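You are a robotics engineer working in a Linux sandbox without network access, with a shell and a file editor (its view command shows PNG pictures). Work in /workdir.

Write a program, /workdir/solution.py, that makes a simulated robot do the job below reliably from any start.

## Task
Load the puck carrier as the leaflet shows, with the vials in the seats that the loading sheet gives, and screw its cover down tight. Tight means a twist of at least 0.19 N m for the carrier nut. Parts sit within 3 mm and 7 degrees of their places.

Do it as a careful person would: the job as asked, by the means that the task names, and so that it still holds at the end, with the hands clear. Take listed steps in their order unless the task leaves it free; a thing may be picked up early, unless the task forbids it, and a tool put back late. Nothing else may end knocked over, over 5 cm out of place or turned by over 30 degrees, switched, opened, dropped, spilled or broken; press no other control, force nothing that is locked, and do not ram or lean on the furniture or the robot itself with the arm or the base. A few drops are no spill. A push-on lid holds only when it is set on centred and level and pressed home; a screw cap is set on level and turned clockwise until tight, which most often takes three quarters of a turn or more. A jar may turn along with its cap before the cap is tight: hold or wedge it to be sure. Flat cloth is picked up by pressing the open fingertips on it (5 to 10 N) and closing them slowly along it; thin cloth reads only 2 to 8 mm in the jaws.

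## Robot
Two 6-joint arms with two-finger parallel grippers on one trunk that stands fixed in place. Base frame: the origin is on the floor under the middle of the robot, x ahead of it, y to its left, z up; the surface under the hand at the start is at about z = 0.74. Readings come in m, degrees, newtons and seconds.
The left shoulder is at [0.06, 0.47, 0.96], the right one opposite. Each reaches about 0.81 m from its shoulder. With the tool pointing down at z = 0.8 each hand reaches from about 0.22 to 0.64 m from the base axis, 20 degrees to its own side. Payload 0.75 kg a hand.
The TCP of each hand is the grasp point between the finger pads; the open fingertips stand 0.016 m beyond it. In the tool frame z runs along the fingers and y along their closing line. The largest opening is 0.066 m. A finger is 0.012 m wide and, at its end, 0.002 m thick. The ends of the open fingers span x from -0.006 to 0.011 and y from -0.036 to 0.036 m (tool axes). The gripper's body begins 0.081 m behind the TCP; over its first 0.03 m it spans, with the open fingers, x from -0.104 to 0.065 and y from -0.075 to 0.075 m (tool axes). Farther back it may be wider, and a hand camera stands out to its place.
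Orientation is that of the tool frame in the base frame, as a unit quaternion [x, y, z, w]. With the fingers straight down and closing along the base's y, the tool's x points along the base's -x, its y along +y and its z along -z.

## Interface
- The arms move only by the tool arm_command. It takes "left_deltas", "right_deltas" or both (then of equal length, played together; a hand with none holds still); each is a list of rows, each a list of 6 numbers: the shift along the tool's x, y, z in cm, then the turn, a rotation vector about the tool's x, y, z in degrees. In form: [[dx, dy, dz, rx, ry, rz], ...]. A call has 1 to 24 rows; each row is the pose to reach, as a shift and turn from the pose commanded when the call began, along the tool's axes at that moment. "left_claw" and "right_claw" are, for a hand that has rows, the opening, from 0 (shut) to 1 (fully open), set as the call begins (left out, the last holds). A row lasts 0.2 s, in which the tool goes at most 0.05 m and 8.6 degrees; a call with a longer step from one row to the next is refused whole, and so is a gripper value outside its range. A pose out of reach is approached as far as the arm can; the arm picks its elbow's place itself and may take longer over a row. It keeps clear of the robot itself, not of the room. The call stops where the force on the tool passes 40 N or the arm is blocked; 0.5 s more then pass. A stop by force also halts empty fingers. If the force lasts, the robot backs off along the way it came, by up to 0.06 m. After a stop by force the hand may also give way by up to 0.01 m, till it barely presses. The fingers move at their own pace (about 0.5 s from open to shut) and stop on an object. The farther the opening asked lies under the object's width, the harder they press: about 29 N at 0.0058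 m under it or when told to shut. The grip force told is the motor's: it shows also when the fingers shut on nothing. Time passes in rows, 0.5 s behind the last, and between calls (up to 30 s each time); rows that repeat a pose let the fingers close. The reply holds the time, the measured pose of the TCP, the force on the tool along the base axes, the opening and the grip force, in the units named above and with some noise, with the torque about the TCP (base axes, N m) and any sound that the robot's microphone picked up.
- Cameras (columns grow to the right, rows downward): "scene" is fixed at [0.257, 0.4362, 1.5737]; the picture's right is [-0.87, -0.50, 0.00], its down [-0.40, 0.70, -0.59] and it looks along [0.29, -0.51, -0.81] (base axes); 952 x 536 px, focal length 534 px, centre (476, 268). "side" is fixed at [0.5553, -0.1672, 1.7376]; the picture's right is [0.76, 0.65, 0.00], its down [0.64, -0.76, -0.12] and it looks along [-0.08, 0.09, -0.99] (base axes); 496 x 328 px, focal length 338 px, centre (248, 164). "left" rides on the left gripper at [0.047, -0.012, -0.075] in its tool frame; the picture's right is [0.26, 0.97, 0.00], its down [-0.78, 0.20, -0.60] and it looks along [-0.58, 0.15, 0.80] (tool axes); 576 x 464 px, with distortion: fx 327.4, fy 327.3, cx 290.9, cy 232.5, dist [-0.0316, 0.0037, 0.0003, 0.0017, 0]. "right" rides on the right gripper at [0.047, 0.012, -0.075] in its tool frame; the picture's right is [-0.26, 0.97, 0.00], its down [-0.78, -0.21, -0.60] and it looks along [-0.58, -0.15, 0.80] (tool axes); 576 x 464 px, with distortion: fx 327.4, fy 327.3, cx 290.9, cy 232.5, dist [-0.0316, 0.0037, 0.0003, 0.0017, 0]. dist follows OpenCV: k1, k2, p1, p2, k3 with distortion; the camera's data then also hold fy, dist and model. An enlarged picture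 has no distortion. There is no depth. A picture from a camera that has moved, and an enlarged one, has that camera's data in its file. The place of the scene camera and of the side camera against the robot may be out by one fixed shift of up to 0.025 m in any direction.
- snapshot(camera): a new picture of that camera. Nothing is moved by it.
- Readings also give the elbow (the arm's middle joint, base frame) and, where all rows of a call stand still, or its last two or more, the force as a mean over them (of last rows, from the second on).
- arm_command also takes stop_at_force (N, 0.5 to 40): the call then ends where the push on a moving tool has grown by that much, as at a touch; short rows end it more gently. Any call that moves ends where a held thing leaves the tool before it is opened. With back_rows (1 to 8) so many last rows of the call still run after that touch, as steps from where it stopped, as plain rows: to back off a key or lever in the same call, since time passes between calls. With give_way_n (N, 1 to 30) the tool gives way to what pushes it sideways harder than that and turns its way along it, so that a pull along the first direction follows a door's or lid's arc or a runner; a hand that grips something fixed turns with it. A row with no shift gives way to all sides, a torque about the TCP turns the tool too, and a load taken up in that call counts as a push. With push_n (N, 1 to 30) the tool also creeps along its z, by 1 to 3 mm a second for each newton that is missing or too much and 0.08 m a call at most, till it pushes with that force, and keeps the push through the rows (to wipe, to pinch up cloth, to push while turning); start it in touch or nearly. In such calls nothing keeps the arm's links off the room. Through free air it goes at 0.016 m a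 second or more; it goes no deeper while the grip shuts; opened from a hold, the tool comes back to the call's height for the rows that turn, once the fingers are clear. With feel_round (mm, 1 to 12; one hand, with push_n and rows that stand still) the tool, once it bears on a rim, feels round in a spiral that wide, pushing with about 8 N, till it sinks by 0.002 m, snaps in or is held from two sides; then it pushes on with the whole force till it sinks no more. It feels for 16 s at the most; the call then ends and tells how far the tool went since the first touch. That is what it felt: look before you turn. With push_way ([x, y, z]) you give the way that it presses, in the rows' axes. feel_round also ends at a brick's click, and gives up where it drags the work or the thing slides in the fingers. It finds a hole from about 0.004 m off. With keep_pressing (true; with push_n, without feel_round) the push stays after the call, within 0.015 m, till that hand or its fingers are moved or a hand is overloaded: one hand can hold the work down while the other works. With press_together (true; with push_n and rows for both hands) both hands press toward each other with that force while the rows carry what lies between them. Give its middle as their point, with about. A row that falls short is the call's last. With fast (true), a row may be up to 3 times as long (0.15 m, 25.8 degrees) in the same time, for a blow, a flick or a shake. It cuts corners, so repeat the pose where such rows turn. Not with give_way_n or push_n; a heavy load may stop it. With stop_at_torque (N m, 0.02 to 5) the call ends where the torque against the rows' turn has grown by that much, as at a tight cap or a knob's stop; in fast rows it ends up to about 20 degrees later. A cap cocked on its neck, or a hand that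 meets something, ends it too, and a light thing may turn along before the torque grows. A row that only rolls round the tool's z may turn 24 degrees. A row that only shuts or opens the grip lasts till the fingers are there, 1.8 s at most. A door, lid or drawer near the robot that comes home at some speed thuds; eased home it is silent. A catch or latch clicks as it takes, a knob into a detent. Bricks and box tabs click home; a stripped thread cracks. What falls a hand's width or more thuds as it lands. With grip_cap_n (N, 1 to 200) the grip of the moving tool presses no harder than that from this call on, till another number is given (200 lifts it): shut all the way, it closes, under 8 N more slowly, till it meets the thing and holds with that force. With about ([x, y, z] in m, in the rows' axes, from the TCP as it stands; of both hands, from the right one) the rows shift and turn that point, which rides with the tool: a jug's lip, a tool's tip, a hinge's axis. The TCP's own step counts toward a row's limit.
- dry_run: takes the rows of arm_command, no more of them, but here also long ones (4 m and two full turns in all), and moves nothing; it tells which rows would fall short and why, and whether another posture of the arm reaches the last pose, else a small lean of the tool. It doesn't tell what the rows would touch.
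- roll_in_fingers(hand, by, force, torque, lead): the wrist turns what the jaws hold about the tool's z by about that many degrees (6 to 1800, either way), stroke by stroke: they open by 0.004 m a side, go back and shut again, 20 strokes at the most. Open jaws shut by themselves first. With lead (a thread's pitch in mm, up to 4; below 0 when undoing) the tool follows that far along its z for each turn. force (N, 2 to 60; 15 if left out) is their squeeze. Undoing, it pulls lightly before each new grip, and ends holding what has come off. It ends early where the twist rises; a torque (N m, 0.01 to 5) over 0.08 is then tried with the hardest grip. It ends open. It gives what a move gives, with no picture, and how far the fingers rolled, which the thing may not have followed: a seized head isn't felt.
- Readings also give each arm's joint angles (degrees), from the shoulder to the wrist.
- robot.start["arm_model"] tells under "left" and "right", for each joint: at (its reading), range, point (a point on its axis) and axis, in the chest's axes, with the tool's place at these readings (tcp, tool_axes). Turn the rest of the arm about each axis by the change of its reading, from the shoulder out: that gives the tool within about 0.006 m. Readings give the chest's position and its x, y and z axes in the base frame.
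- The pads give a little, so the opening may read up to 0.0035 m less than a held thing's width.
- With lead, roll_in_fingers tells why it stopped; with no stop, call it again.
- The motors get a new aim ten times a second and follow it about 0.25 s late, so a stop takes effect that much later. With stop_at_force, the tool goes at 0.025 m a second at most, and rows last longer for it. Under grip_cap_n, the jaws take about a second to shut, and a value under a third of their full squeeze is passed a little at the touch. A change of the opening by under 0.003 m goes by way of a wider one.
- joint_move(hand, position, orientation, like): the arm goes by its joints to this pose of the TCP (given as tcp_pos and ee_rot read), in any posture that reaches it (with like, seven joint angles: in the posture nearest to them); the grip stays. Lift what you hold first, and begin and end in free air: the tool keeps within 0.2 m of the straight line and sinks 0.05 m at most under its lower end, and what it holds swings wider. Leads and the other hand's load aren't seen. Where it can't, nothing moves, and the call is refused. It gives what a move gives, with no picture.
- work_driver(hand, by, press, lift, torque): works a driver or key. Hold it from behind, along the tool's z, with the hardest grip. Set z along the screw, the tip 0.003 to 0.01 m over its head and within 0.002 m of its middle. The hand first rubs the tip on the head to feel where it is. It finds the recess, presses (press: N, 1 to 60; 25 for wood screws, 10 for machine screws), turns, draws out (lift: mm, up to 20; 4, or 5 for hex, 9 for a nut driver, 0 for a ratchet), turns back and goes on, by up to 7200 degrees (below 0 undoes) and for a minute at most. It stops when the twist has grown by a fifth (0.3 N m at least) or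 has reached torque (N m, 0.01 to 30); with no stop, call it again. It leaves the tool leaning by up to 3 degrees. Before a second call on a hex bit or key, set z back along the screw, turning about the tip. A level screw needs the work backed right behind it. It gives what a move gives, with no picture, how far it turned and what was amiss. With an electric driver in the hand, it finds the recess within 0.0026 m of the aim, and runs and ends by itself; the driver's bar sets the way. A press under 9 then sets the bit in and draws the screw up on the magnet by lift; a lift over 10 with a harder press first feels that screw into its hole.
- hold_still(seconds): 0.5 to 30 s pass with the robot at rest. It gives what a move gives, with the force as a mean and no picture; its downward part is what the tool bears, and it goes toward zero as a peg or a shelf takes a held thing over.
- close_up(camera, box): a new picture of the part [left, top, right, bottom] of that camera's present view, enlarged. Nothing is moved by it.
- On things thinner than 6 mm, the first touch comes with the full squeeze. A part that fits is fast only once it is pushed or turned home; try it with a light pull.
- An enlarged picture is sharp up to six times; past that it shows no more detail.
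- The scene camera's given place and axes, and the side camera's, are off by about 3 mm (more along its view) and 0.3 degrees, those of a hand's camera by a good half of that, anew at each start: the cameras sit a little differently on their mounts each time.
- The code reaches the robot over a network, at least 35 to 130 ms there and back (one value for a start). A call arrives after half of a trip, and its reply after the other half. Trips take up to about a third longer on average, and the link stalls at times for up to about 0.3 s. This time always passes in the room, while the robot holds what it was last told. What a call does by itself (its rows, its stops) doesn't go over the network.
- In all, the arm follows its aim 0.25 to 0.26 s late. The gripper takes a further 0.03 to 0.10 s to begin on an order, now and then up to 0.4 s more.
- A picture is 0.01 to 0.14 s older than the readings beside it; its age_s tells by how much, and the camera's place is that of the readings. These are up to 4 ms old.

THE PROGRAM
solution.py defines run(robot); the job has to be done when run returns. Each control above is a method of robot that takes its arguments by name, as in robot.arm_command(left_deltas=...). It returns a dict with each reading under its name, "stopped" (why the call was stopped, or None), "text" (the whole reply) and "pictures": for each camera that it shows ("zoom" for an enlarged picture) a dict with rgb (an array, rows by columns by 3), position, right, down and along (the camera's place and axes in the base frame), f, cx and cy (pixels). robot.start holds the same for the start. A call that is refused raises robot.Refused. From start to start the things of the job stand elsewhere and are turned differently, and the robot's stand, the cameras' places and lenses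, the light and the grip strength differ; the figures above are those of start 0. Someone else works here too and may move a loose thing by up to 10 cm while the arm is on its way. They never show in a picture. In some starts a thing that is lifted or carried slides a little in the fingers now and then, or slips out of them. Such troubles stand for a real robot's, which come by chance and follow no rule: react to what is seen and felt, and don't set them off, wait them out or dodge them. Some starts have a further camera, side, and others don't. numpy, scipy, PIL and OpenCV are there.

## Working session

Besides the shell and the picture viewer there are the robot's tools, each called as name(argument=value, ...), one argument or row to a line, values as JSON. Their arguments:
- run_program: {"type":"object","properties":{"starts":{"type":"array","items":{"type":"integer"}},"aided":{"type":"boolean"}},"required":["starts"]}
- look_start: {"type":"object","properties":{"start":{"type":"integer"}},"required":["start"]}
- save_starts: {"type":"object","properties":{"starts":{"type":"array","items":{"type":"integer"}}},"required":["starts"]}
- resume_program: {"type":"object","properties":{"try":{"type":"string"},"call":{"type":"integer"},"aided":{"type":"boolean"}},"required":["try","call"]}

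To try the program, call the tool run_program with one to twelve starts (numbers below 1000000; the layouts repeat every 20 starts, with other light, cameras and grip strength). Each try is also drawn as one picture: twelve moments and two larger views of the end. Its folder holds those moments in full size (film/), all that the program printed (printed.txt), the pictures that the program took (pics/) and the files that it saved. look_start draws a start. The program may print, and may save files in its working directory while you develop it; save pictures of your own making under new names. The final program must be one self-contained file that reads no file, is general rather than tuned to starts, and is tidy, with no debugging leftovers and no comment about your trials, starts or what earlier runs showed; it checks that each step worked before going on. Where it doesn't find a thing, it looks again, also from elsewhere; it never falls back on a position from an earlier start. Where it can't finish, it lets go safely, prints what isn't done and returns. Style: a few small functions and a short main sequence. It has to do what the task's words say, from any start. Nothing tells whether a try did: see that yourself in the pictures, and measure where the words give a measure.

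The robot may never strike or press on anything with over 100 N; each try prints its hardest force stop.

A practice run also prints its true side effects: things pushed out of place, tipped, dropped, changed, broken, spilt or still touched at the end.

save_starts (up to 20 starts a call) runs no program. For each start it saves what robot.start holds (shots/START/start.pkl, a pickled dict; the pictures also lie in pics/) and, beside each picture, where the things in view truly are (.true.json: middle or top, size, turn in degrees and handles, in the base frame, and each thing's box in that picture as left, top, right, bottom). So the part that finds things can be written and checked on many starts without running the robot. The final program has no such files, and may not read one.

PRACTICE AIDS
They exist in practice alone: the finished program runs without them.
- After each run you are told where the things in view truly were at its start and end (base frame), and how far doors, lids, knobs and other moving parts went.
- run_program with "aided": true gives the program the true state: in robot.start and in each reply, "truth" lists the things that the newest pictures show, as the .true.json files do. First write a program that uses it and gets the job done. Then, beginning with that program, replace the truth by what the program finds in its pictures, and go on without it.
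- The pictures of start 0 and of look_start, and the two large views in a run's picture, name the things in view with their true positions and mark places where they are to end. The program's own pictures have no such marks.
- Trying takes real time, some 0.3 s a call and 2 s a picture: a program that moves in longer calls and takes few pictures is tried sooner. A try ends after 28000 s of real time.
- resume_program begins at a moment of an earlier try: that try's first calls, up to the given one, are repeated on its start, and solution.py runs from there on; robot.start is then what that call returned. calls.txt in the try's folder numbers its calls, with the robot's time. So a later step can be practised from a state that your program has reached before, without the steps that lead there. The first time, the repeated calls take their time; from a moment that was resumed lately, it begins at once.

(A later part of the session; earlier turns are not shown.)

run_program(
  starts=[85,86,87,88,89,90,91,92,93,94,95,96],
)

```text
start 85: the program ran to its end; ended at 1015 s after 822 calls; force stops 0; side effects: none; picture: runs/034_start85/film.png
truly, at the start (base frame, m): puck carrier middle [0.528, -0.019, 0.779], turned -88.0 degrees; orange vial puck middle [0.478, 0.156, 0.763], turned 79.0 degrees; teal vial puck middle [0.488, 0.276, 0.763], turned -89.0 degrees; red sample vial middle [0.588, -0.274, 0.763], turned 81.0 degrees; yellow sample vial middle [0.55, -0.191, 0.763], turned 81.0 degrees; blue sample vial middle [0.527, -0.341, 0.763], turned 81.0 degrees; green sample vial middle [0.6, -0.199, 0.763], turned 81.0 degrees; black sample vial middle [0.539, -0.266, 0.763], turned 81.0 degrees; green sample vial middle [0.533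, -0.304, 0.763], turned 81.0 degrees; blue sample vial middle [0.576, -0.349, 0.763], turned 81.0 degrees; red sample vial middle [0.544, -0.229, 0.763], turned 81.0 degrees; yellow sample vial middle [0.582, -0.311, 0.763], turned 81.0 degrees; carrier cover middle [0.611, 0.205, 0.763], turned -95.0 degrees; carrier nut middle [0.538, 0.211, 0.76], turned 85.0 degrees; vial board middle [0.504, -0.261, 0.746], turned -99.0 degrees; purple sample vial middle [0.594, -0.236, 0.763], turned 81.0 degrees
truly, at the end (base frame, m): puck carrier middle [0.318, -0.006, 0.779], turned -123.0 degrees; orange vial puck middle [0.342, 0.033, 0.763], turned 59.0 degrees; teal vial puck middle [0.293, -0.043, 0.763], turned -120.0 degrees; red sample vial middle [0.332, 0.015, 0.778], turned 111.0 degrees; yellow sample vial middle [0.279, -0.027, 0.778], turned 94.0 degrees; blue sample vial middle [0.314, -0.047, 0.778], turned 120.0 degrees; green sample vial middle [0.361, 0.041, 0.778], turned 112.0 degrees; black sample vial middle [0.356, 0.017, 0.778], turned 147.0 degrees; green sample vial middle [0.304, -0.025, 0.778], turned 164.0 degrees; blue sample vial middle [0.341, 0.054, 0.778], turned 115.0 degrees; red sample vial middle [0.274, -0.051, 0.778], turned 140.0 degrees; yellow sample vial middle [0.322, 0.038, 0.778], turned 127.0 degrees; carrier cover middle [0.318, -0.005, 0.803], turned -123.0 degrees; carrier nut middle [0.318, -0.006, 0.815], turned -18.0 degrees; vial board middle [0.504, -0.261, 0.746], turned -99.0 degrees; puck board middle [0.543, 0.211, 0.75], turned -95.0 degrees
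The carrier is loaded and its nut is tight.

start 86: the program ran to its end; ended at 1034 s after 776 calls; force stops 0; side effects: none; picture: runs/034_start86/film.png
truly, at the start (base frame, m): puck carrier middle [0.543, -0.047, 0.779], turned -90.0 degrees; orange vial puck middle [0.481, 0.162, 0.763], turned 91.0 degrees; teal vial puck middle [0.466, 0.281, 0.763], turned -77.0 degrees; red sample vial middle [0.592, -0.284, 0.763], turned 87.0 degrees; yellow sample vial middle [0.546, -0.206, 0.763], turned 87.0 degrees; blue sample vial middle [0.539, -0.358, 0.763], turned 87.0 degrees; green sample vial middle [0.596, -0.208, 0.763], turned 87.0 degrees; black sample vial middle [0.542, -0.282, 0.763], turned 87.0 degrees; green sample vial middle [0.541, -0.32, 0.763], turned 87.0 degrees; blue sample vial middle [0.589, -0.36, 0.763], turned 87.0 degrees; red sample vial middle [0.544, -0.244, 0.763], turned 87.0 degrees; yellow sample vial middle [0.591, -0.322, 0.763], turned 87.0 degrees; carrier cover middle [0.601, 0.237, 0.763], turned -83.0 degrees; carrier nut middle [0.528, 0.228, 0.76], turned 97.0 degrees; vial board middle [0.507, -0.28, 0.746], turned -93.0 degrees; purple sample vial middle [0.594, -0.246, 0.763], turned 87.0 degrees
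truly, at the end (base frame, m): puck carrier middle [0.335, 0.002, 0.779], turned -157.0 degrees; orange vial puck middle [0.376, 0.021, 0.763], turned 23.0 degrees; teal vial puck middle [0.294, -0.015, 0.763], turned -158.0 degrees; red sample vial middle [0.357, 0.012, 0.778], turned 96.0 degrees; yellow sample vial middle [0.293, 0.006, 0.778], turned 73.0 degrees; blue sample vial middle [0.307, -0.031, 0.778], turned 144.0 degrees; green sample vial middle [0.397, 0.016, 0.778], turned 114.0 degrees; black sample vial middle [0.378, 0.0, 0.778], turned 172.0 degrees; green sample vial middle [0.314, -0.007, 0.778], turned 141.0 degrees; blue sample vial middle [0.387, 0.039, 0.778], turned 93.0 degrees; red sample vial middle [0.274, -0.009, 0.778], turned 127.0 degrees; yellow sample vial middle [0.363, 0.037, 0.778], turned 121.0 degrees; carrier cover middle [0.335, 0.002, 0.803], turned -157.0 degrees; carrier nut middle [0.335, 0.002, 0.815], turned -8.0 degrees; vial board middle [0.507, -0.28, 0.746], turned -93.0 degrees; puck board middle [0.533, 0.229, 0.75], turned -83.0 degrees
Trouble: the fingers missed the carrier.
The carrier is loaded and its nut is tight.

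start 87: the program ran to its end; ended at 1048 s after 838 calls; force stops 0; side effects: none; picture: runs/034_start87/film.png
truly, at the start (base frame, m): puck carrier middle [0.54, -0.052, 0.779], turned -81.0 degrees; orange vial puck middle [0.467, 0.149, 0.763], turned 85.0 degrees; teal vial puck middle [0.464, 0.27, 0.763], turned -83.0 degrees; red sample vial middle [0.592, -0.294, 0.763], turned 88.0 degrees; yellow sample vial middle [0.545, -0.217, 0.763], turned 88.0 degrees; blue sample vial middle [0.54, -0.368, 0.763], turned 88.0 degrees; green sample vial middle [0.595, -0.218, 0.763], turned 88.0 degrees; black sample vial middle [0.542, -0.292, 0.763], turned 88.0 degrees; green sample vial middle [0.541, -0.33, 0.763], turned 88.0 degrees; blue sample vial middle [0.59, -0.37, 0.763], turned 88.0 degrees; red sample vial middle [0.544, -0.255, 0.763], turned 88.0 degrees; yellow sample vial middle [0.591, -0.332, 0.763], turned 88.0 degrees; carrier cover middle [0.594, 0.212, 0.763], turned -89.0 degrees; carrier nut middle [0.521, 0.211, 0.76], turned 91.0 degrees; vial board middle [0.507, -0.291, 0.746], turned -92.0 degrees; purple sample vial middle [0.594, -0.256, 0.763], turned 88.0 degrees
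truly, at the end (base frame, m): puck carrier middle [0.312, 0.002, 0.779], turned -85.0 degrees; orange vial puck middle [0.308, 0.047, 0.763], turned 95.0 degrees; teal vial puck middle [0.316, -0.042, 0.763], turned -87.0 degrees; red sample vial middle [0.31, 0.026, 0.778], turned 163.0 degrees; yellow sample vial middle [0.296, -0.037, 0.778], turned 120.0 degrees; blue sample vial middle [0.336, -0.035, 0.778], turned 128.0 degrees; green sample vial middle [0.319, 0.065, 0.778], turned 177.0 degrees; black sample vial middle [0.329, 0.042, 0.778], turned 111.0 degrees; green sample vial middle [0.315, -0.021, 0.778], turned 119.0 degrees; blue sample vial middle [0.295, 0.063, 0.778], turned 144.0 degrees; red sample vial middle [0.305, -0.06, 0.778], turned 81.0 degrees; yellow sample vial middle [0.289, 0.039, 0.778], turned 132.0 degrees; carrier cover middle [0.312, 0.001, 0.803], turned -85.0 degrees; carrier nut middle [0.312, 0.002, 0.815], turned -8.0 degrees; vial board middle [0.506, -0.292, 0.746], turned -92.0 degrees; puck board middle [0.526, 0.211, 0.75], turned -89.0 degrees
The carrier is loaded and its nut is tight.

start 88: the program ran to its end; ended at 1111 s after 854 calls; force stops 0; side effects: none; picture: runs/034_start88/film.png
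truly, at the start (base frame, m): puck carrier middle [0.527, -0.047, 0.779], turned -97.0 degrees; orange vial puck middle [0.461, 0.172, 0.763], turned 75.0 degrees; teal vial puck middle [0.479, 0.291, 0.763], turned -93.0 degrees; red sample vial middle [0.628, -0.272, 0.763], turned 88.0 degrees; yellow sample vial middle [0.58, -0.195, 0.763], turned 88.0 degrees; blue sample vial middle [0.576, -0.347, 0.763], turned 88.0 degrees; green sample vial middle [0.63, -0.196, 0.763], turned 88.0 degrees; black sample vial middle [0.578, -0.271, 0.763], turned 88.0 degrees; green sample vial middle [0.577, -0.309, 0.763], turned 88.0 degrees; blue sample vial middle [0.626, -0.348, 0.763], turned 88.0 degrees; red sample vial middle [0.579, -0.233, 0.763], turned 88.0 degrees; yellow sample vial middle [0.627, -0.31, 0.763], turned 88.0 degrees; carrier cover middle [0.596, 0.212, 0.763], turned -99.0 degrees; carrier nut middle [0.524, 0.223, 0.76], turned 81.0 degrees; vial board middle [0.543, -0.27, 0.746], turned -92.0 degrees; purple sample vial middle [0.629, -0.234, 0.763], turned 88.0 degrees
truly, at the end (base frame, m): puck carrier middle [0.316, -0.006, 0.779], turned -89.0 degrees; orange vial puck middle [0.316, 0.039, 0.763], turned 93.0 degrees; teal vial puck middle [0.317, -0.051, 0.763], turned -87.0 degrees; red sample vial middle [0.317, 0.019, 0.778], turned 142.0 degrees; yellow sample vial middle [0.297, -0.046, 0.778], turned 122.0 degrees; blue sample vial middle [0.337, -0.044, 0.778], turned 128.0 degrees; green sample vial middle [0.327, 0.056, 0.778], turned 156.0 degrees; black sample vial middle [0.336, 0.034, 0.778], turned 97.0 degrees; green sample vial middle [0.317, -0.031, 0.778], turned 122.0 degrees; blue sample vial middle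 [0.303, 0.055, 0.778], turned 145.0 degrees; red sample vial middle [0.306, -0.069, 0.778], turned -176.0 degrees; yellow sample vial middle [0.297, 0.032, 0.778], turned 129.0 degrees; carrier cover middle [0.317, -0.007, 0.803], turned -89.0 degrees; carrier nut middle [0.316, -0.006, 0.815], turned -22.0 degrees; puck board middle [0.529, 0.222, 0.75], turned -99.0 degrees; vial board middle [0.543, -0.27, 0.746], turned -92.0 degrees
The carrier is loaded and its nut is tight.

start 89: the program ran to its end; ended at 914 s after 724 calls; force stops 0; side effects: none; picture: runs/034_start89/film.png
truly, at the start (base frame, m): puck carrier middle [0.531, -0.021, 0.779], turned -100.0 degrees; orange vial puck middle [0.487, 0.171, 0.763], turned 85.0 degrees; teal vial puck middle [0.485, 0.292, 0.763], turned -83.0 degrees; red sample vial middle [0.593, -0.287, 0.763], turned 86.0 degrees; yellow sample vial middle [0.549, -0.208, 0.763], turned 86.0 degrees; blue sample vial middle [0.538, -0.359, 0.763], turned 86.0 degrees; green sample vial middle [0.599, -0.211, 0.763], turned 86.0 degrees; black sample vial middle [0.543, -0.283, 0.763], turned 86.0 degrees; green sample vial middle [0.541, -0.321, 0.763], turned 86.0 degrees; blue sample vial middle [0.588, -0.363, 0.763], turned 86.0 degrees; red sample vial middle [0.546, -0.245, 0.763], turned 86.0 degrees; yellow sample vial middle [0.59, -0.325, 0.763], turned 86.0 degrees; carrier cover middle [0.614, 0.234, 0.763], turned -89.0 degrees; carrier nut middle [0.541, 0.233, 0.76], turned 91.0 degrees; vial board middle [0.508, -0.281, 0.746], turned -94.0 degrees; purple sample vial middle [0.596, -0.249, 0.763], turned 86.0 degrees
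truly, at the end (base frame, m): puck carrier middle [0.311, 0.021, 0.779], turned -75.0 degrees; orange vial puck middle [0.299, 0.065, 0.763], turned 106.0 degrees; teal vial puck middle [0.323, -0.022, 0.763], turned -74.0 degrees; red sample vial middle [0.305, 0.045, 0.778], turned 167.0 degrees; yellow sample vial middle [0.302, -0.022, 0.778], turned 118.0 degrees; blue sample vial middle [0.34, -0.01, 0.778], turned 132.0 degrees; green sample vial middle [0.306, 0.085, 0.778], turned 175.0 degrees; black sample vial middle [0.321, 0.064, 0.778], turned 117.0 degrees; green sample vial middle [0.317, -0.001, 0.778], turned 129.0 degrees; blue sample vial middle [0.283, 0.078, 0.778], turned 146.0 degrees; red sample vial middle [0.316, -0.041, 0.778], turned 79.0 degrees; yellow sample vial middle [0.282, 0.053, 0.778], turned 138.0 degrees; carrier cover middle [0.312, 0.021, 0.803], turned -75.0 degrees; carrier nut middle [0.311, 0.021, 0.815], turned -9.0 degrees; vial board middle [0.508, -0.281, 0.746], turned -94.0 degrees; puck board middle [0.546, 0.233, 0.75], turned -89.0 degrees
The carrier is loaded and its nut is tight.

start 90: the program ran to its end; ended at 1341 s after 976 calls; force stops 0; side effects: none; picture: runs/034_start90/film.png
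truly, at the start (base frame, m): puck carrier middle [0.539, -0.032, 0.779], turned -65.0 degrees; orange vial puck middle [0.479, 0.158, 0.763], turned 84.0 degrees; teal vial puck middle [0.48, 0.278, 0.763], turned -84.0 degrees; red sample vial middle [0.624, -0.293, 0.763], turned 95.0 degrees; yellow sample vial middle [0.568, -0.222, 0.763], turned 95.0 degrees; blue sample vial middle [0.582, -0.373, 0.763], turned 95.0 degrees; green sample vial middle [0.617, -0.217, 0.763], turned 95.0 degrees; black sample vial middle [0.575, -0.297, 0.763], turned 95.0 degrees; green sample vial middle [0.578, -0.335, 0.763], turned 95.0 degrees; blue sample vial middle [0.631, -0.368, 0.763], turned 95.0 degrees; red sample vial middle [0.571, -0.259, 0.763], turned 95.0 degrees; yellow sample vial middle [0.628, -0.331, 0.763], turned 95.0 degrees; carrier cover middle [0.608, 0.218, 0.763], turned -90.0 degrees; carrier nut middle [0.535, 0.218, 0.76], turned 90.0 degrees; puck board middle [0.54, 0.218, 0.75], turned -90.0 degrees; vial board middle [0.54, -0.3, 0.746], turned -85.0 degrees
truly, at the end (base frame, m): puck carrier middle [0.317, -0.006, 0.779], turned -44.0 degrees; orange vial puck middle [0.284, 0.026, 0.763], turned 134.0 degrees; teal vial puck middle [0.348, -0.037, 0.763], turned -46.0 degrees; red sample vial middle [0.299, 0.011, 0.778], turned 74.0 degrees; yellow sample vial middle [0.33, -0.047, 0.778], turned 123.0 degrees; blue sample vial middle [0.358, -0.018, 0.778], turned 147.0 degrees; green sample vial middle [0.281, 0.047, 0.778], turned 98.0 degrees; black sample vial middle [0.303, 0.035, 0.778], turned 152.0 degrees; green sample vial middle [0.333, -0.022, 0.778], turned 159.0 degrees; blue sample vial middle [0.263, 0.03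, 0.778], turned 154.0 degrees; red sample vial middle [0.352, -0.057, 0.778], turned 118.0 degrees; yellow sample vial middle [0.274, 0.008, 0.778], turned 151.0 degrees; carrier cover middle [0.317, -0.007, 0.803], turned -44.0 degrees; carrier nut middle [0.317, -0.006, 0.815], turned -14.0 degrees; vial board middle [0.538, -0.3, 0.746], turned -85.0 degrees; puck board middle [0.54, 0.218, 0.75], turned -90.0 degrees
Trouble: the fingers missed the carrier.
Trouble: the teal puck does not go in.
The carrier is loaded and its nut is tight.

start 91: the program ran to its end; ended at 959 s after 719 calls; force stops 0; side effects: none; picture: runs/034_start91/film.png
truly, at the start (base frame, m): puck carrier middle [0.529, -0.053, 0.779], turned -82.0 degrees; orange vial puck middle [0.488, 0.182, 0.763], turned 98.0 degrees; teal vial puck middle [0.46, 0.299, 0.763], turned -70.0 degrees; red sample vial middle [0.621, -0.287, 0.763], turned 90.0 degrees; yellow sample vial middle [0.571, -0.212, 0.763], turned 90.0 degrees; blue sample vial middle [0.571, -0.364, 0.763], turned 90.0 degrees; green sample vial middle [0.621, -0.211, 0.763], turned 90.0 degrees; black sample vial middle [0.571, -0.288, 0.763], turned 90.0 degrees; green sample vial middle [0.571, -0.326, 0.763], turned 90.0 degrees; blue sample vial middle [0.621, -0.363, 0.763], turned 90.0 degrees; red sample vial middle [0.571, -0.25, 0.763], turned 90.0 degrees; yellow sample vial middle [0.621, -0.325, 0.763], turned 90.0 degrees; carrier cover middle [0.598, 0.271, 0.763], turned -76.0 degrees; carrier nut middle [0.527, 0.254, 0.76], turned 104.0 degrees; puck board middle [0.532, 0.255, 0.75], turned -76.0 degrees; vial board middle [0.536, -0.288, 0.746], turned -90.0 degrees
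truly, at the end (base frame, m): puck carrier middle [0.312, 0.022, 0.779], turned -62.0 degrees; orange vial puck middle [0.291, 0.062, 0.763], turned 117.0 degrees; teal vial puck middle [0.333, -0.017, 0.763], turned -63.0 degrees; red sample vial middle [0.3, 0.044, 0.778], turned 64.0 degrees; yellow sample vial middle [0.312, -0.021, 0.778], turned 127.0 degrees; blue sample vial middle [0.347, -0.002, 0.778], turned 135.0 degrees; green sample vial middle [0.294, 0.083, 0.778], turned -166.0 degrees; black sample vial middle [0.312, 0.066, 0.778], turned 134.0 degrees; green sample vial middle [0.323, 0.002, 0.778], turned 146.0 degrees; blue sample vial middle [0.272, 0.072, 0.778], turned 149.0 degrees; red sample vial middle [0.33, -0.037, 0.778], turned 103.0 degrees; yellow sample vial middle [0.276, 0.047, 0.778], turned 145.0 degrees; carrier cover middle [0.312, 0.021, 0.803], turned -62.0 degrees; carrier nut middle [0.312, 0.022, 0.815], turned -2.0 degrees; vial board middle [0.536, -0.288, 0.746], turned -90.0 degrees; puck board middle [0.532, 0.255, 0.75], turned -76.0 degrees
The carrier is loaded and its nut is tight.

start 92: the program ran to its end; ended at 934 s after 697 calls; force stops 0; side effects: none; picture: runs/034_start92/film.png
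truly, at the start (base frame, m): puck carrier middle [0.536, -0.019, 0.779], turned -102.0 degrees; orange vial puck middle [0.475, 0.149, 0.763], turned 90.0 degrees; teal vial puck middle [0.463, 0.269, 0.763], turned -78.0 degrees; red sample vial middle [0.625, -0.293, 0.763], turned 85.0 degrees; yellow sample vial middle [0.582, -0.213, 0.763], turned 85.0 degrees; blue sample vial middle [0.569, -0.365, 0.763], turned 85.0 degrees; green sample vial middle [0.632, -0.218, 0.763], turned 85.0 degrees; black sample vial middle [0.575, -0.289, 0.763], turned 85.0 degrees; green sample vial middle [0.572, -0.327, 0.763], turned 85.0 degrees; blue sample vial middle [0.619, -0.369, 0.763], turned 85.0 degrees; red sample vial middle [0.579, -0.251, 0.763], turned 85.0 degrees; yellow sample vial middle [0.622, -0.331, 0.763], turned 85.0 degrees; carrier cover middle [0.596, 0.222, 0.763], turned -84.0 degrees; carrier nut middle [0.524, 0.215, 0.76], turned 96.0 degrees; puck board middle [0.529, 0.215, 0.75], turned -84.0 degrees; vial board middle [0.54, -0.286, 0.746], turned -95.0 degrees
truly, at the end (base frame, m): puck carrier middle [0.31, 0.017, 0.779], turned -69.0 degrees; orange vial puck middle [0.295, 0.059, 0.763], turned 112.0 degrees; teal vial puck middle [0.327, -0.024, 0.763], turned -70.0 degrees; red sample vial middle [0.303, 0.04, 0.778], turned -178.0 degrees; yellow sample vial middle [0.306, -0.026, 0.778], turned 119.0 degrees; blue sample vial middle [0.344, -0.011, 0.778], turned 133.0 degrees; green sample vial middle [0.3, 0.08, 0.778], turned -173.0 degrees; black sample vial middle [0.316, 0.061, 0.778], turned 130.0 degrees; green sample vial middle [0.32, -0.005, 0.778], turned 139.0 degrees; blue sample vial middle [0.277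, 0.07, 0.778], turned 143.0 degrees; red sample vial middle [0.321, -0.044, 0.778], turned 89.0 degrees; yellow sample vial middle [0.279, 0.046, 0.778], turned 138.0 degrees; carrier cover middle [0.31, 0.016, 0.803], turned -69.0 degrees; carrier nut middle [0.31, 0.017, 0.815], turned -5.0 degrees; puck board middle [0.529, 0.215, 0.75], turned -84.0 degrees; vial board middle [0.54, -0.286, 0.746], turned -95.0 degrees
The carrier is loaded and its nut is tight.

start 93: the program ran to its end; ended at 1855 s after 701 calls; force stops 0; side effects: none; picture: runs/034_start93/film.png
truly, at the start (base frame, m): puck carrier middle [0.543, -0.033, 0.779], turned -93.0 degrees; orange vial puck middle [0.467, 0.154, 0.763], turned 82.0 degrees; teal vial puck middle [0.472, 0.274, 0.763], turned -86.0 degrees; red sample vial middle [0.617, -0.281, 0.763], turned 86.0 degrees; yellow sample vial middle [0.573, -0.202, 0.763], turned 86.0 degrees; blue sample vial middle [0.562, -0.353, 0.763], turned 86.0 degrees; green sample vial middle [0.623, -0.205, 0.763], turned 86.0 degrees; black sample vial middle [0.568, -0.277, 0.763], turned 86.0 degrees; green sample vial middle [0.565, -0.315, 0.763], turned 86.0 degrees; blue sample vial middle [0.612, -0.357, 0.763], turned 86.0 degrees; red sample vial middle [0.57, -0.239, 0.763], turned 86.0 degrees; yellow sample vial middle [0.615, -0.319, 0.763], turned 86.0 degrees; carrier cover middle [0.598, 0.208, 0.763], turned -92.0 degrees; carrier nut middle [0.525, 0.212, 0.76], turned 88.0 degrees; vial board middle [0.533, -0.275, 0.746], turned -94.0 degrees; puck board middle [0.53, 0.211, 0.75], turned -92.0 degrees
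truly, at the end (base frame, m): puck carrier middle [0.317, -0.002, 0.779], turned -163.0 degrees; orange vial puck middle [0.36, 0.011, 0.763], turned 17.0 degrees; teal vial puck middle [0.275, -0.015, 0.763], turned -162.0 degrees; red sample vial middle [0.64, -0.082, 0.746], turned 22.0 degrees; yellow sample vial middle [0.274, 0.007, 0.778], turned 62.0 degrees; blue sample vial middle [0.287, -0.031, 0.778], turned 134.0 degrees; green sample vial middle [0.623, -0.206, 0.763], turned 86.0 degrees; black sample vial middle [0.567, -0.278, 0.763], turned 86.0 degrees; green sample vial middle [0.294, -0.008, 0.778], turned 132.0 degrees; blue sample vial middle [0.373, 0.028, 0.778], turned 93.0 degrees; red sample vial middle [0.255, -0.008, 0.778], turned 118.0 degrees; yellow sample vial middle [0.348, 0.029, 0.778], turned 120.0 degrees; carrier cover middle [0.598, 0.208, 0.763], turned -92.0 degrees; carrier nut middle [0.525, 0.212, 0.76], turned 88.0 degrees; vial board middle [0.532, -0.275, 0.746], turned -94.0 degrees; puck board middle [0.53, 0.211, 0.75], turned -92.0 degrees
Trouble: a move broke off: stopped in row 22 (right hand): the held thing left the tool; the commanded pose is now the measured one.
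Trouble: the red vial is not to be seen.
Trouble: the red vial is not to be seen.
Trouble: the red vial is not to be seen.
Trouble: the red vial is not to be seen.
Trouble: the red vial is not to be seen.
Trouble: the right arm does not get where it is sent.
Trouble: the right arm does not get where it is sent.
Giving up, since a step fails again and again. Not done: vials, cover, nut.

start 94: the program ran to its end; ended at 992 s after 797 calls; force stops 0; side effects: none; picture: runs/034_start94/film.png
truly, at the start (base frame, m): puck carrier middle [0.542, -0.032, 0.779], turned -87.0 degrees; orange vial puck middle [0.469, 0.168, 0.763], turned 85.0 degrees; teal vial puck middle [0.467, 0.288, 0.763], turned -83.0 degrees; red sample vial middle [0.614, -0.285, 0.763], turned 86.0 degrees; yellow sample vial middle [0.569, -0.206, 0.763], turned 86.0 degrees; blue sample vial middle [0.559, -0.358, 0.763], turned 86.0 degrees; green sample vial middle [0.619, -0.21, 0.763], turned 86.0 degrees; black sample vial middle [0.564, -0.282, 0.763], turned 86.0 degrees; green sample vial middle [0.562, -0.32, 0.763], turned 86.0 degrees; blue sample vial middle [0.609, -0.361, 0.763], turned 86.0 degrees; red sample vial middle [0.567, -0.244, 0.763], turned 86.0 degrees; yellow sample vial middle [0.612, -0.323, 0.763], turned 86.0 degrees; carrier cover middle [0.596, 0.23, 0.763], turned -89.0 degrees; carrier nut middle [0.523, 0.229, 0.76], turned 91.0 degrees; vial board middle [0.529, -0.28, 0.746], turned -94.0 degrees; puck board middle [0.528, 0.229, 0.75], turned -89.0 degrees
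truly, at the end (base frame, m): puck carrier middle [0.32, 0.017, 0.779], turned -108.0 degrees; orange vial puck middle [0.333, 0.06, 0.763], turned 71.0 degrees; teal vial puck middle [0.306, -0.025, 0.763], turned -109.0 degrees; red sample vial middle [0.326, 0.04, 0.778], turned 138.0 degrees; yellow sample vial middle [0.29, -0.012, 0.778], turned 122.0 degrees; blue sample vial middle [0.327, -0.025, 0.778], turned 129.0 degrees; green sample vial middle [0.351, 0.072, 0.778], turned 141.0 degrees; black sample vial middle [0.35, 0.048, 0.778], turned 82.0 degrees; green sample vial middle [0.313, -0.005, 0.778], turned -169.0 degrees; blue sample vial middle [0.327, 0.08, 0.778], turned 139.0 degrees; red sample vial middle [0.289, -0.036, 0.778], turned 172.0 degrees; yellow sample vial middle [0.313, 0.06, 0.778], turned 150.0 degrees; carrier cover middle [0.32, 0.017, 0.803], turned -108.0 degrees; carrier nut middle [0.32, 0.017, 0.815], turned -12.0 degrees; vial board middle [0.528, -0.28, 0.746], turned -94.0 degrees; puck board middle [0.528, 0.229, 0.75], turned -89.0 degrees
Trouble: the fingers missed the orange puck.
The carrier is loaded and its nut is tight.

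start 95: the program ran to its end; ended at 1035 s after 799 calls; force stops 0; side effects: none; picture: runs/034_start95/film.png
truly, at the start (base frame, m): puck carrier middle [0.539, -0.017, 0.779], turned -89.0 degrees; orange vial puck middle [0.474, 0.181, 0.763], turned 78.0 degrees; teal vial puck middle [0.487, 0.3, 0.763], turned -90.0 degrees; red sample vial middle [0.596, -0.293, 0.763], turned 75.0 degrees; yellow sample vial middle [0.567, -0.207, 0.763], turned 75.0 degrees; blue sample vial middle [0.528, -0.354, 0.763], turned 75.0 degrees; green sample vial middle [0.615, -0.22, 0.763], turned 75.0 degrees; black sample vial middle [0.547, -0.281, 0.763], turned 75.0 degrees; green sample vial middle [0.538, -0.317, 0.763], turned 75.0 degrees; blue sample vial middle [0.576, -0.367, 0.763], turned 75.0 degrees; red sample vial middle [0.557, -0.244, 0.763], turned 75.0 degrees; yellow sample vial middle [0.586, -0.33, 0.763], turned 75.0 degrees; carrier cover middle [0.608, 0.227, 0.763], turned -96.0 degrees; carrier nut middle [0.535, 0.235, 0.76], turned 84.0 degrees; vial board middle [0.514, -0.272, 0.746], turned -105.0 degrees; purple sample vial middle [0.606, -0.257, 0.763], turned 75.0 degrees
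truly, at the end (base frame, m): puck carrier middle [0.314, -0.002, 0.779], turned -66.0 degrees; orange vial puck middle [0.295, 0.039, 0.763], turned 115.0 degrees; teal vial puck middle [0.332, -0.043, 0.763], turned -69.0 degrees; red sample vial middle [0.304, 0.021, 0.778], turned 171.0 degrees; yellow sample vial middle [0.311, -0.044, 0.778], turned 107.0 degrees; blue sample vial middle [0.348, -0.029, 0.778], turned 113.0 degrees; green sample vial middle [0.299, 0.06, 0.778], turned 167.0 degrees; black sample vial middle [0.316, 0.042, 0.778], turned 118.0 degrees; green sample vial middle [0.324, -0.023, 0.778], turned 116.0 degrees; blue sample vial middle [0.277, 0.05, 0.778], turned 130.0 degrees; red sample vial middle [0.327, -0.062, 0.778], turned 78.0 degrees; yellow sample vial middle [0.28, 0.025, 0.778], turned 127.0 degrees; carrier cover middle [0.314, -0.003, 0.803], turned -66.0 degrees; carrier nut middle [0.314, -0.002, 0.815], turned -18.0 degrees; vial board middle [0.513, -0.271, 0.746], turned -105.0 degrees; puck board middle [0.54, 0.234, 0.75], turned -96.0 degrees
The carrier is loaded and its nut is tight.

start 96: the program ran to its end; ended at 991 s after 697 calls; force stops 0; side effects: none; picture: runs/034_start96/film.png
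truly, at the start (base frame, m): puck carrier middle [0.544, -0.043, 0.779], turned -84.0 degrees; orange vial puck middle [0.463, 0.16, 0.763], turned 77.0 degrees; teal vial puck middle [0.478, 0.279, 0.763], turned -91.0 degrees; red sample vial middle [0.59, -0.289, 0.763], turned 83.0 degrees; yellow sample vial middle [0.549, -0.207, 0.763], turned 83.0 degrees; blue sample vial middle [0.531, -0.358, 0.763], turned 83.0 degrees; green sample vial middle [0.599, -0.213, 0.763], turned 83.0 degrees; black sample vial middle [0.54, -0.283, 0.763], turned 83.0 degrees; green sample vial middle [0.535, -0.321, 0.763], turned 83.0 degrees; blue sample vial middle [0.581, -0.364, 0.763], turned 83.0 degrees; red sample vial middle [0.545, -0.245, 0.763], turned 83.0 degrees; yellow sample vial middle [0.585, -0.327, 0.763], turned 83.0 degrees; carrier cover middle [0.598, 0.203, 0.763], turned -97.0 degrees; carrier nut middle [0.525, 0.212, 0.76], turned 83.0 degrees; puck board middle [0.53, 0.212, 0.75], turned -97.0 degrees; vial board middle [0.505, -0.279, 0.746], turned -97.0 degrees
truly, at the end (base frame, m): puck carrier middle [0.317, 0.021, 0.779], turned -141.0 degrees; orange vial puck middle [0.353, 0.049, 0.763], turned 37.0 degrees; teal vial puck middle [0.282, -0.007, 0.763], turned -140.0 degrees; red sample vial middle [0.336, 0.037, 0.778], turned 96.0 degrees; yellow sample vial middle [0.274, 0.013, 0.778], turned 91.0 degrees; blue sample vial middle [0.3, -0.017, 0.778], turned 142.0 degrees; green sample vial middle [0.374, 0.05, 0.778], turned 106.0 degrees; black sample vial middle [0.36, 0.03, 0.778], turned -178.0 degrees; green sample vial middle [0.298, 0.007, 0.778], turned 149.0 degrees; blue sample vial middle [0.359, 0.069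, 0.778], turned 102.0 degrees; red sample vial middle [0.261, -0.008, 0.778], turned 135.0 degrees; yellow sample vial middle [0.336, 0.062, 0.778], turned 132.0 degrees; carrier cover middle [0.318, 0.02, 0.803], turned -141.0 degrees; carrier nut middle [0.317, 0.021, 0.815], turned -16.0 degrees; vial board middle [0.505, -0.279, 0.746], turned -97.0 degrees; puck board middle [0.53, 0.212, 0.75], turned -97.0 degrees
The carrier is loaded and its nut is tight.
```

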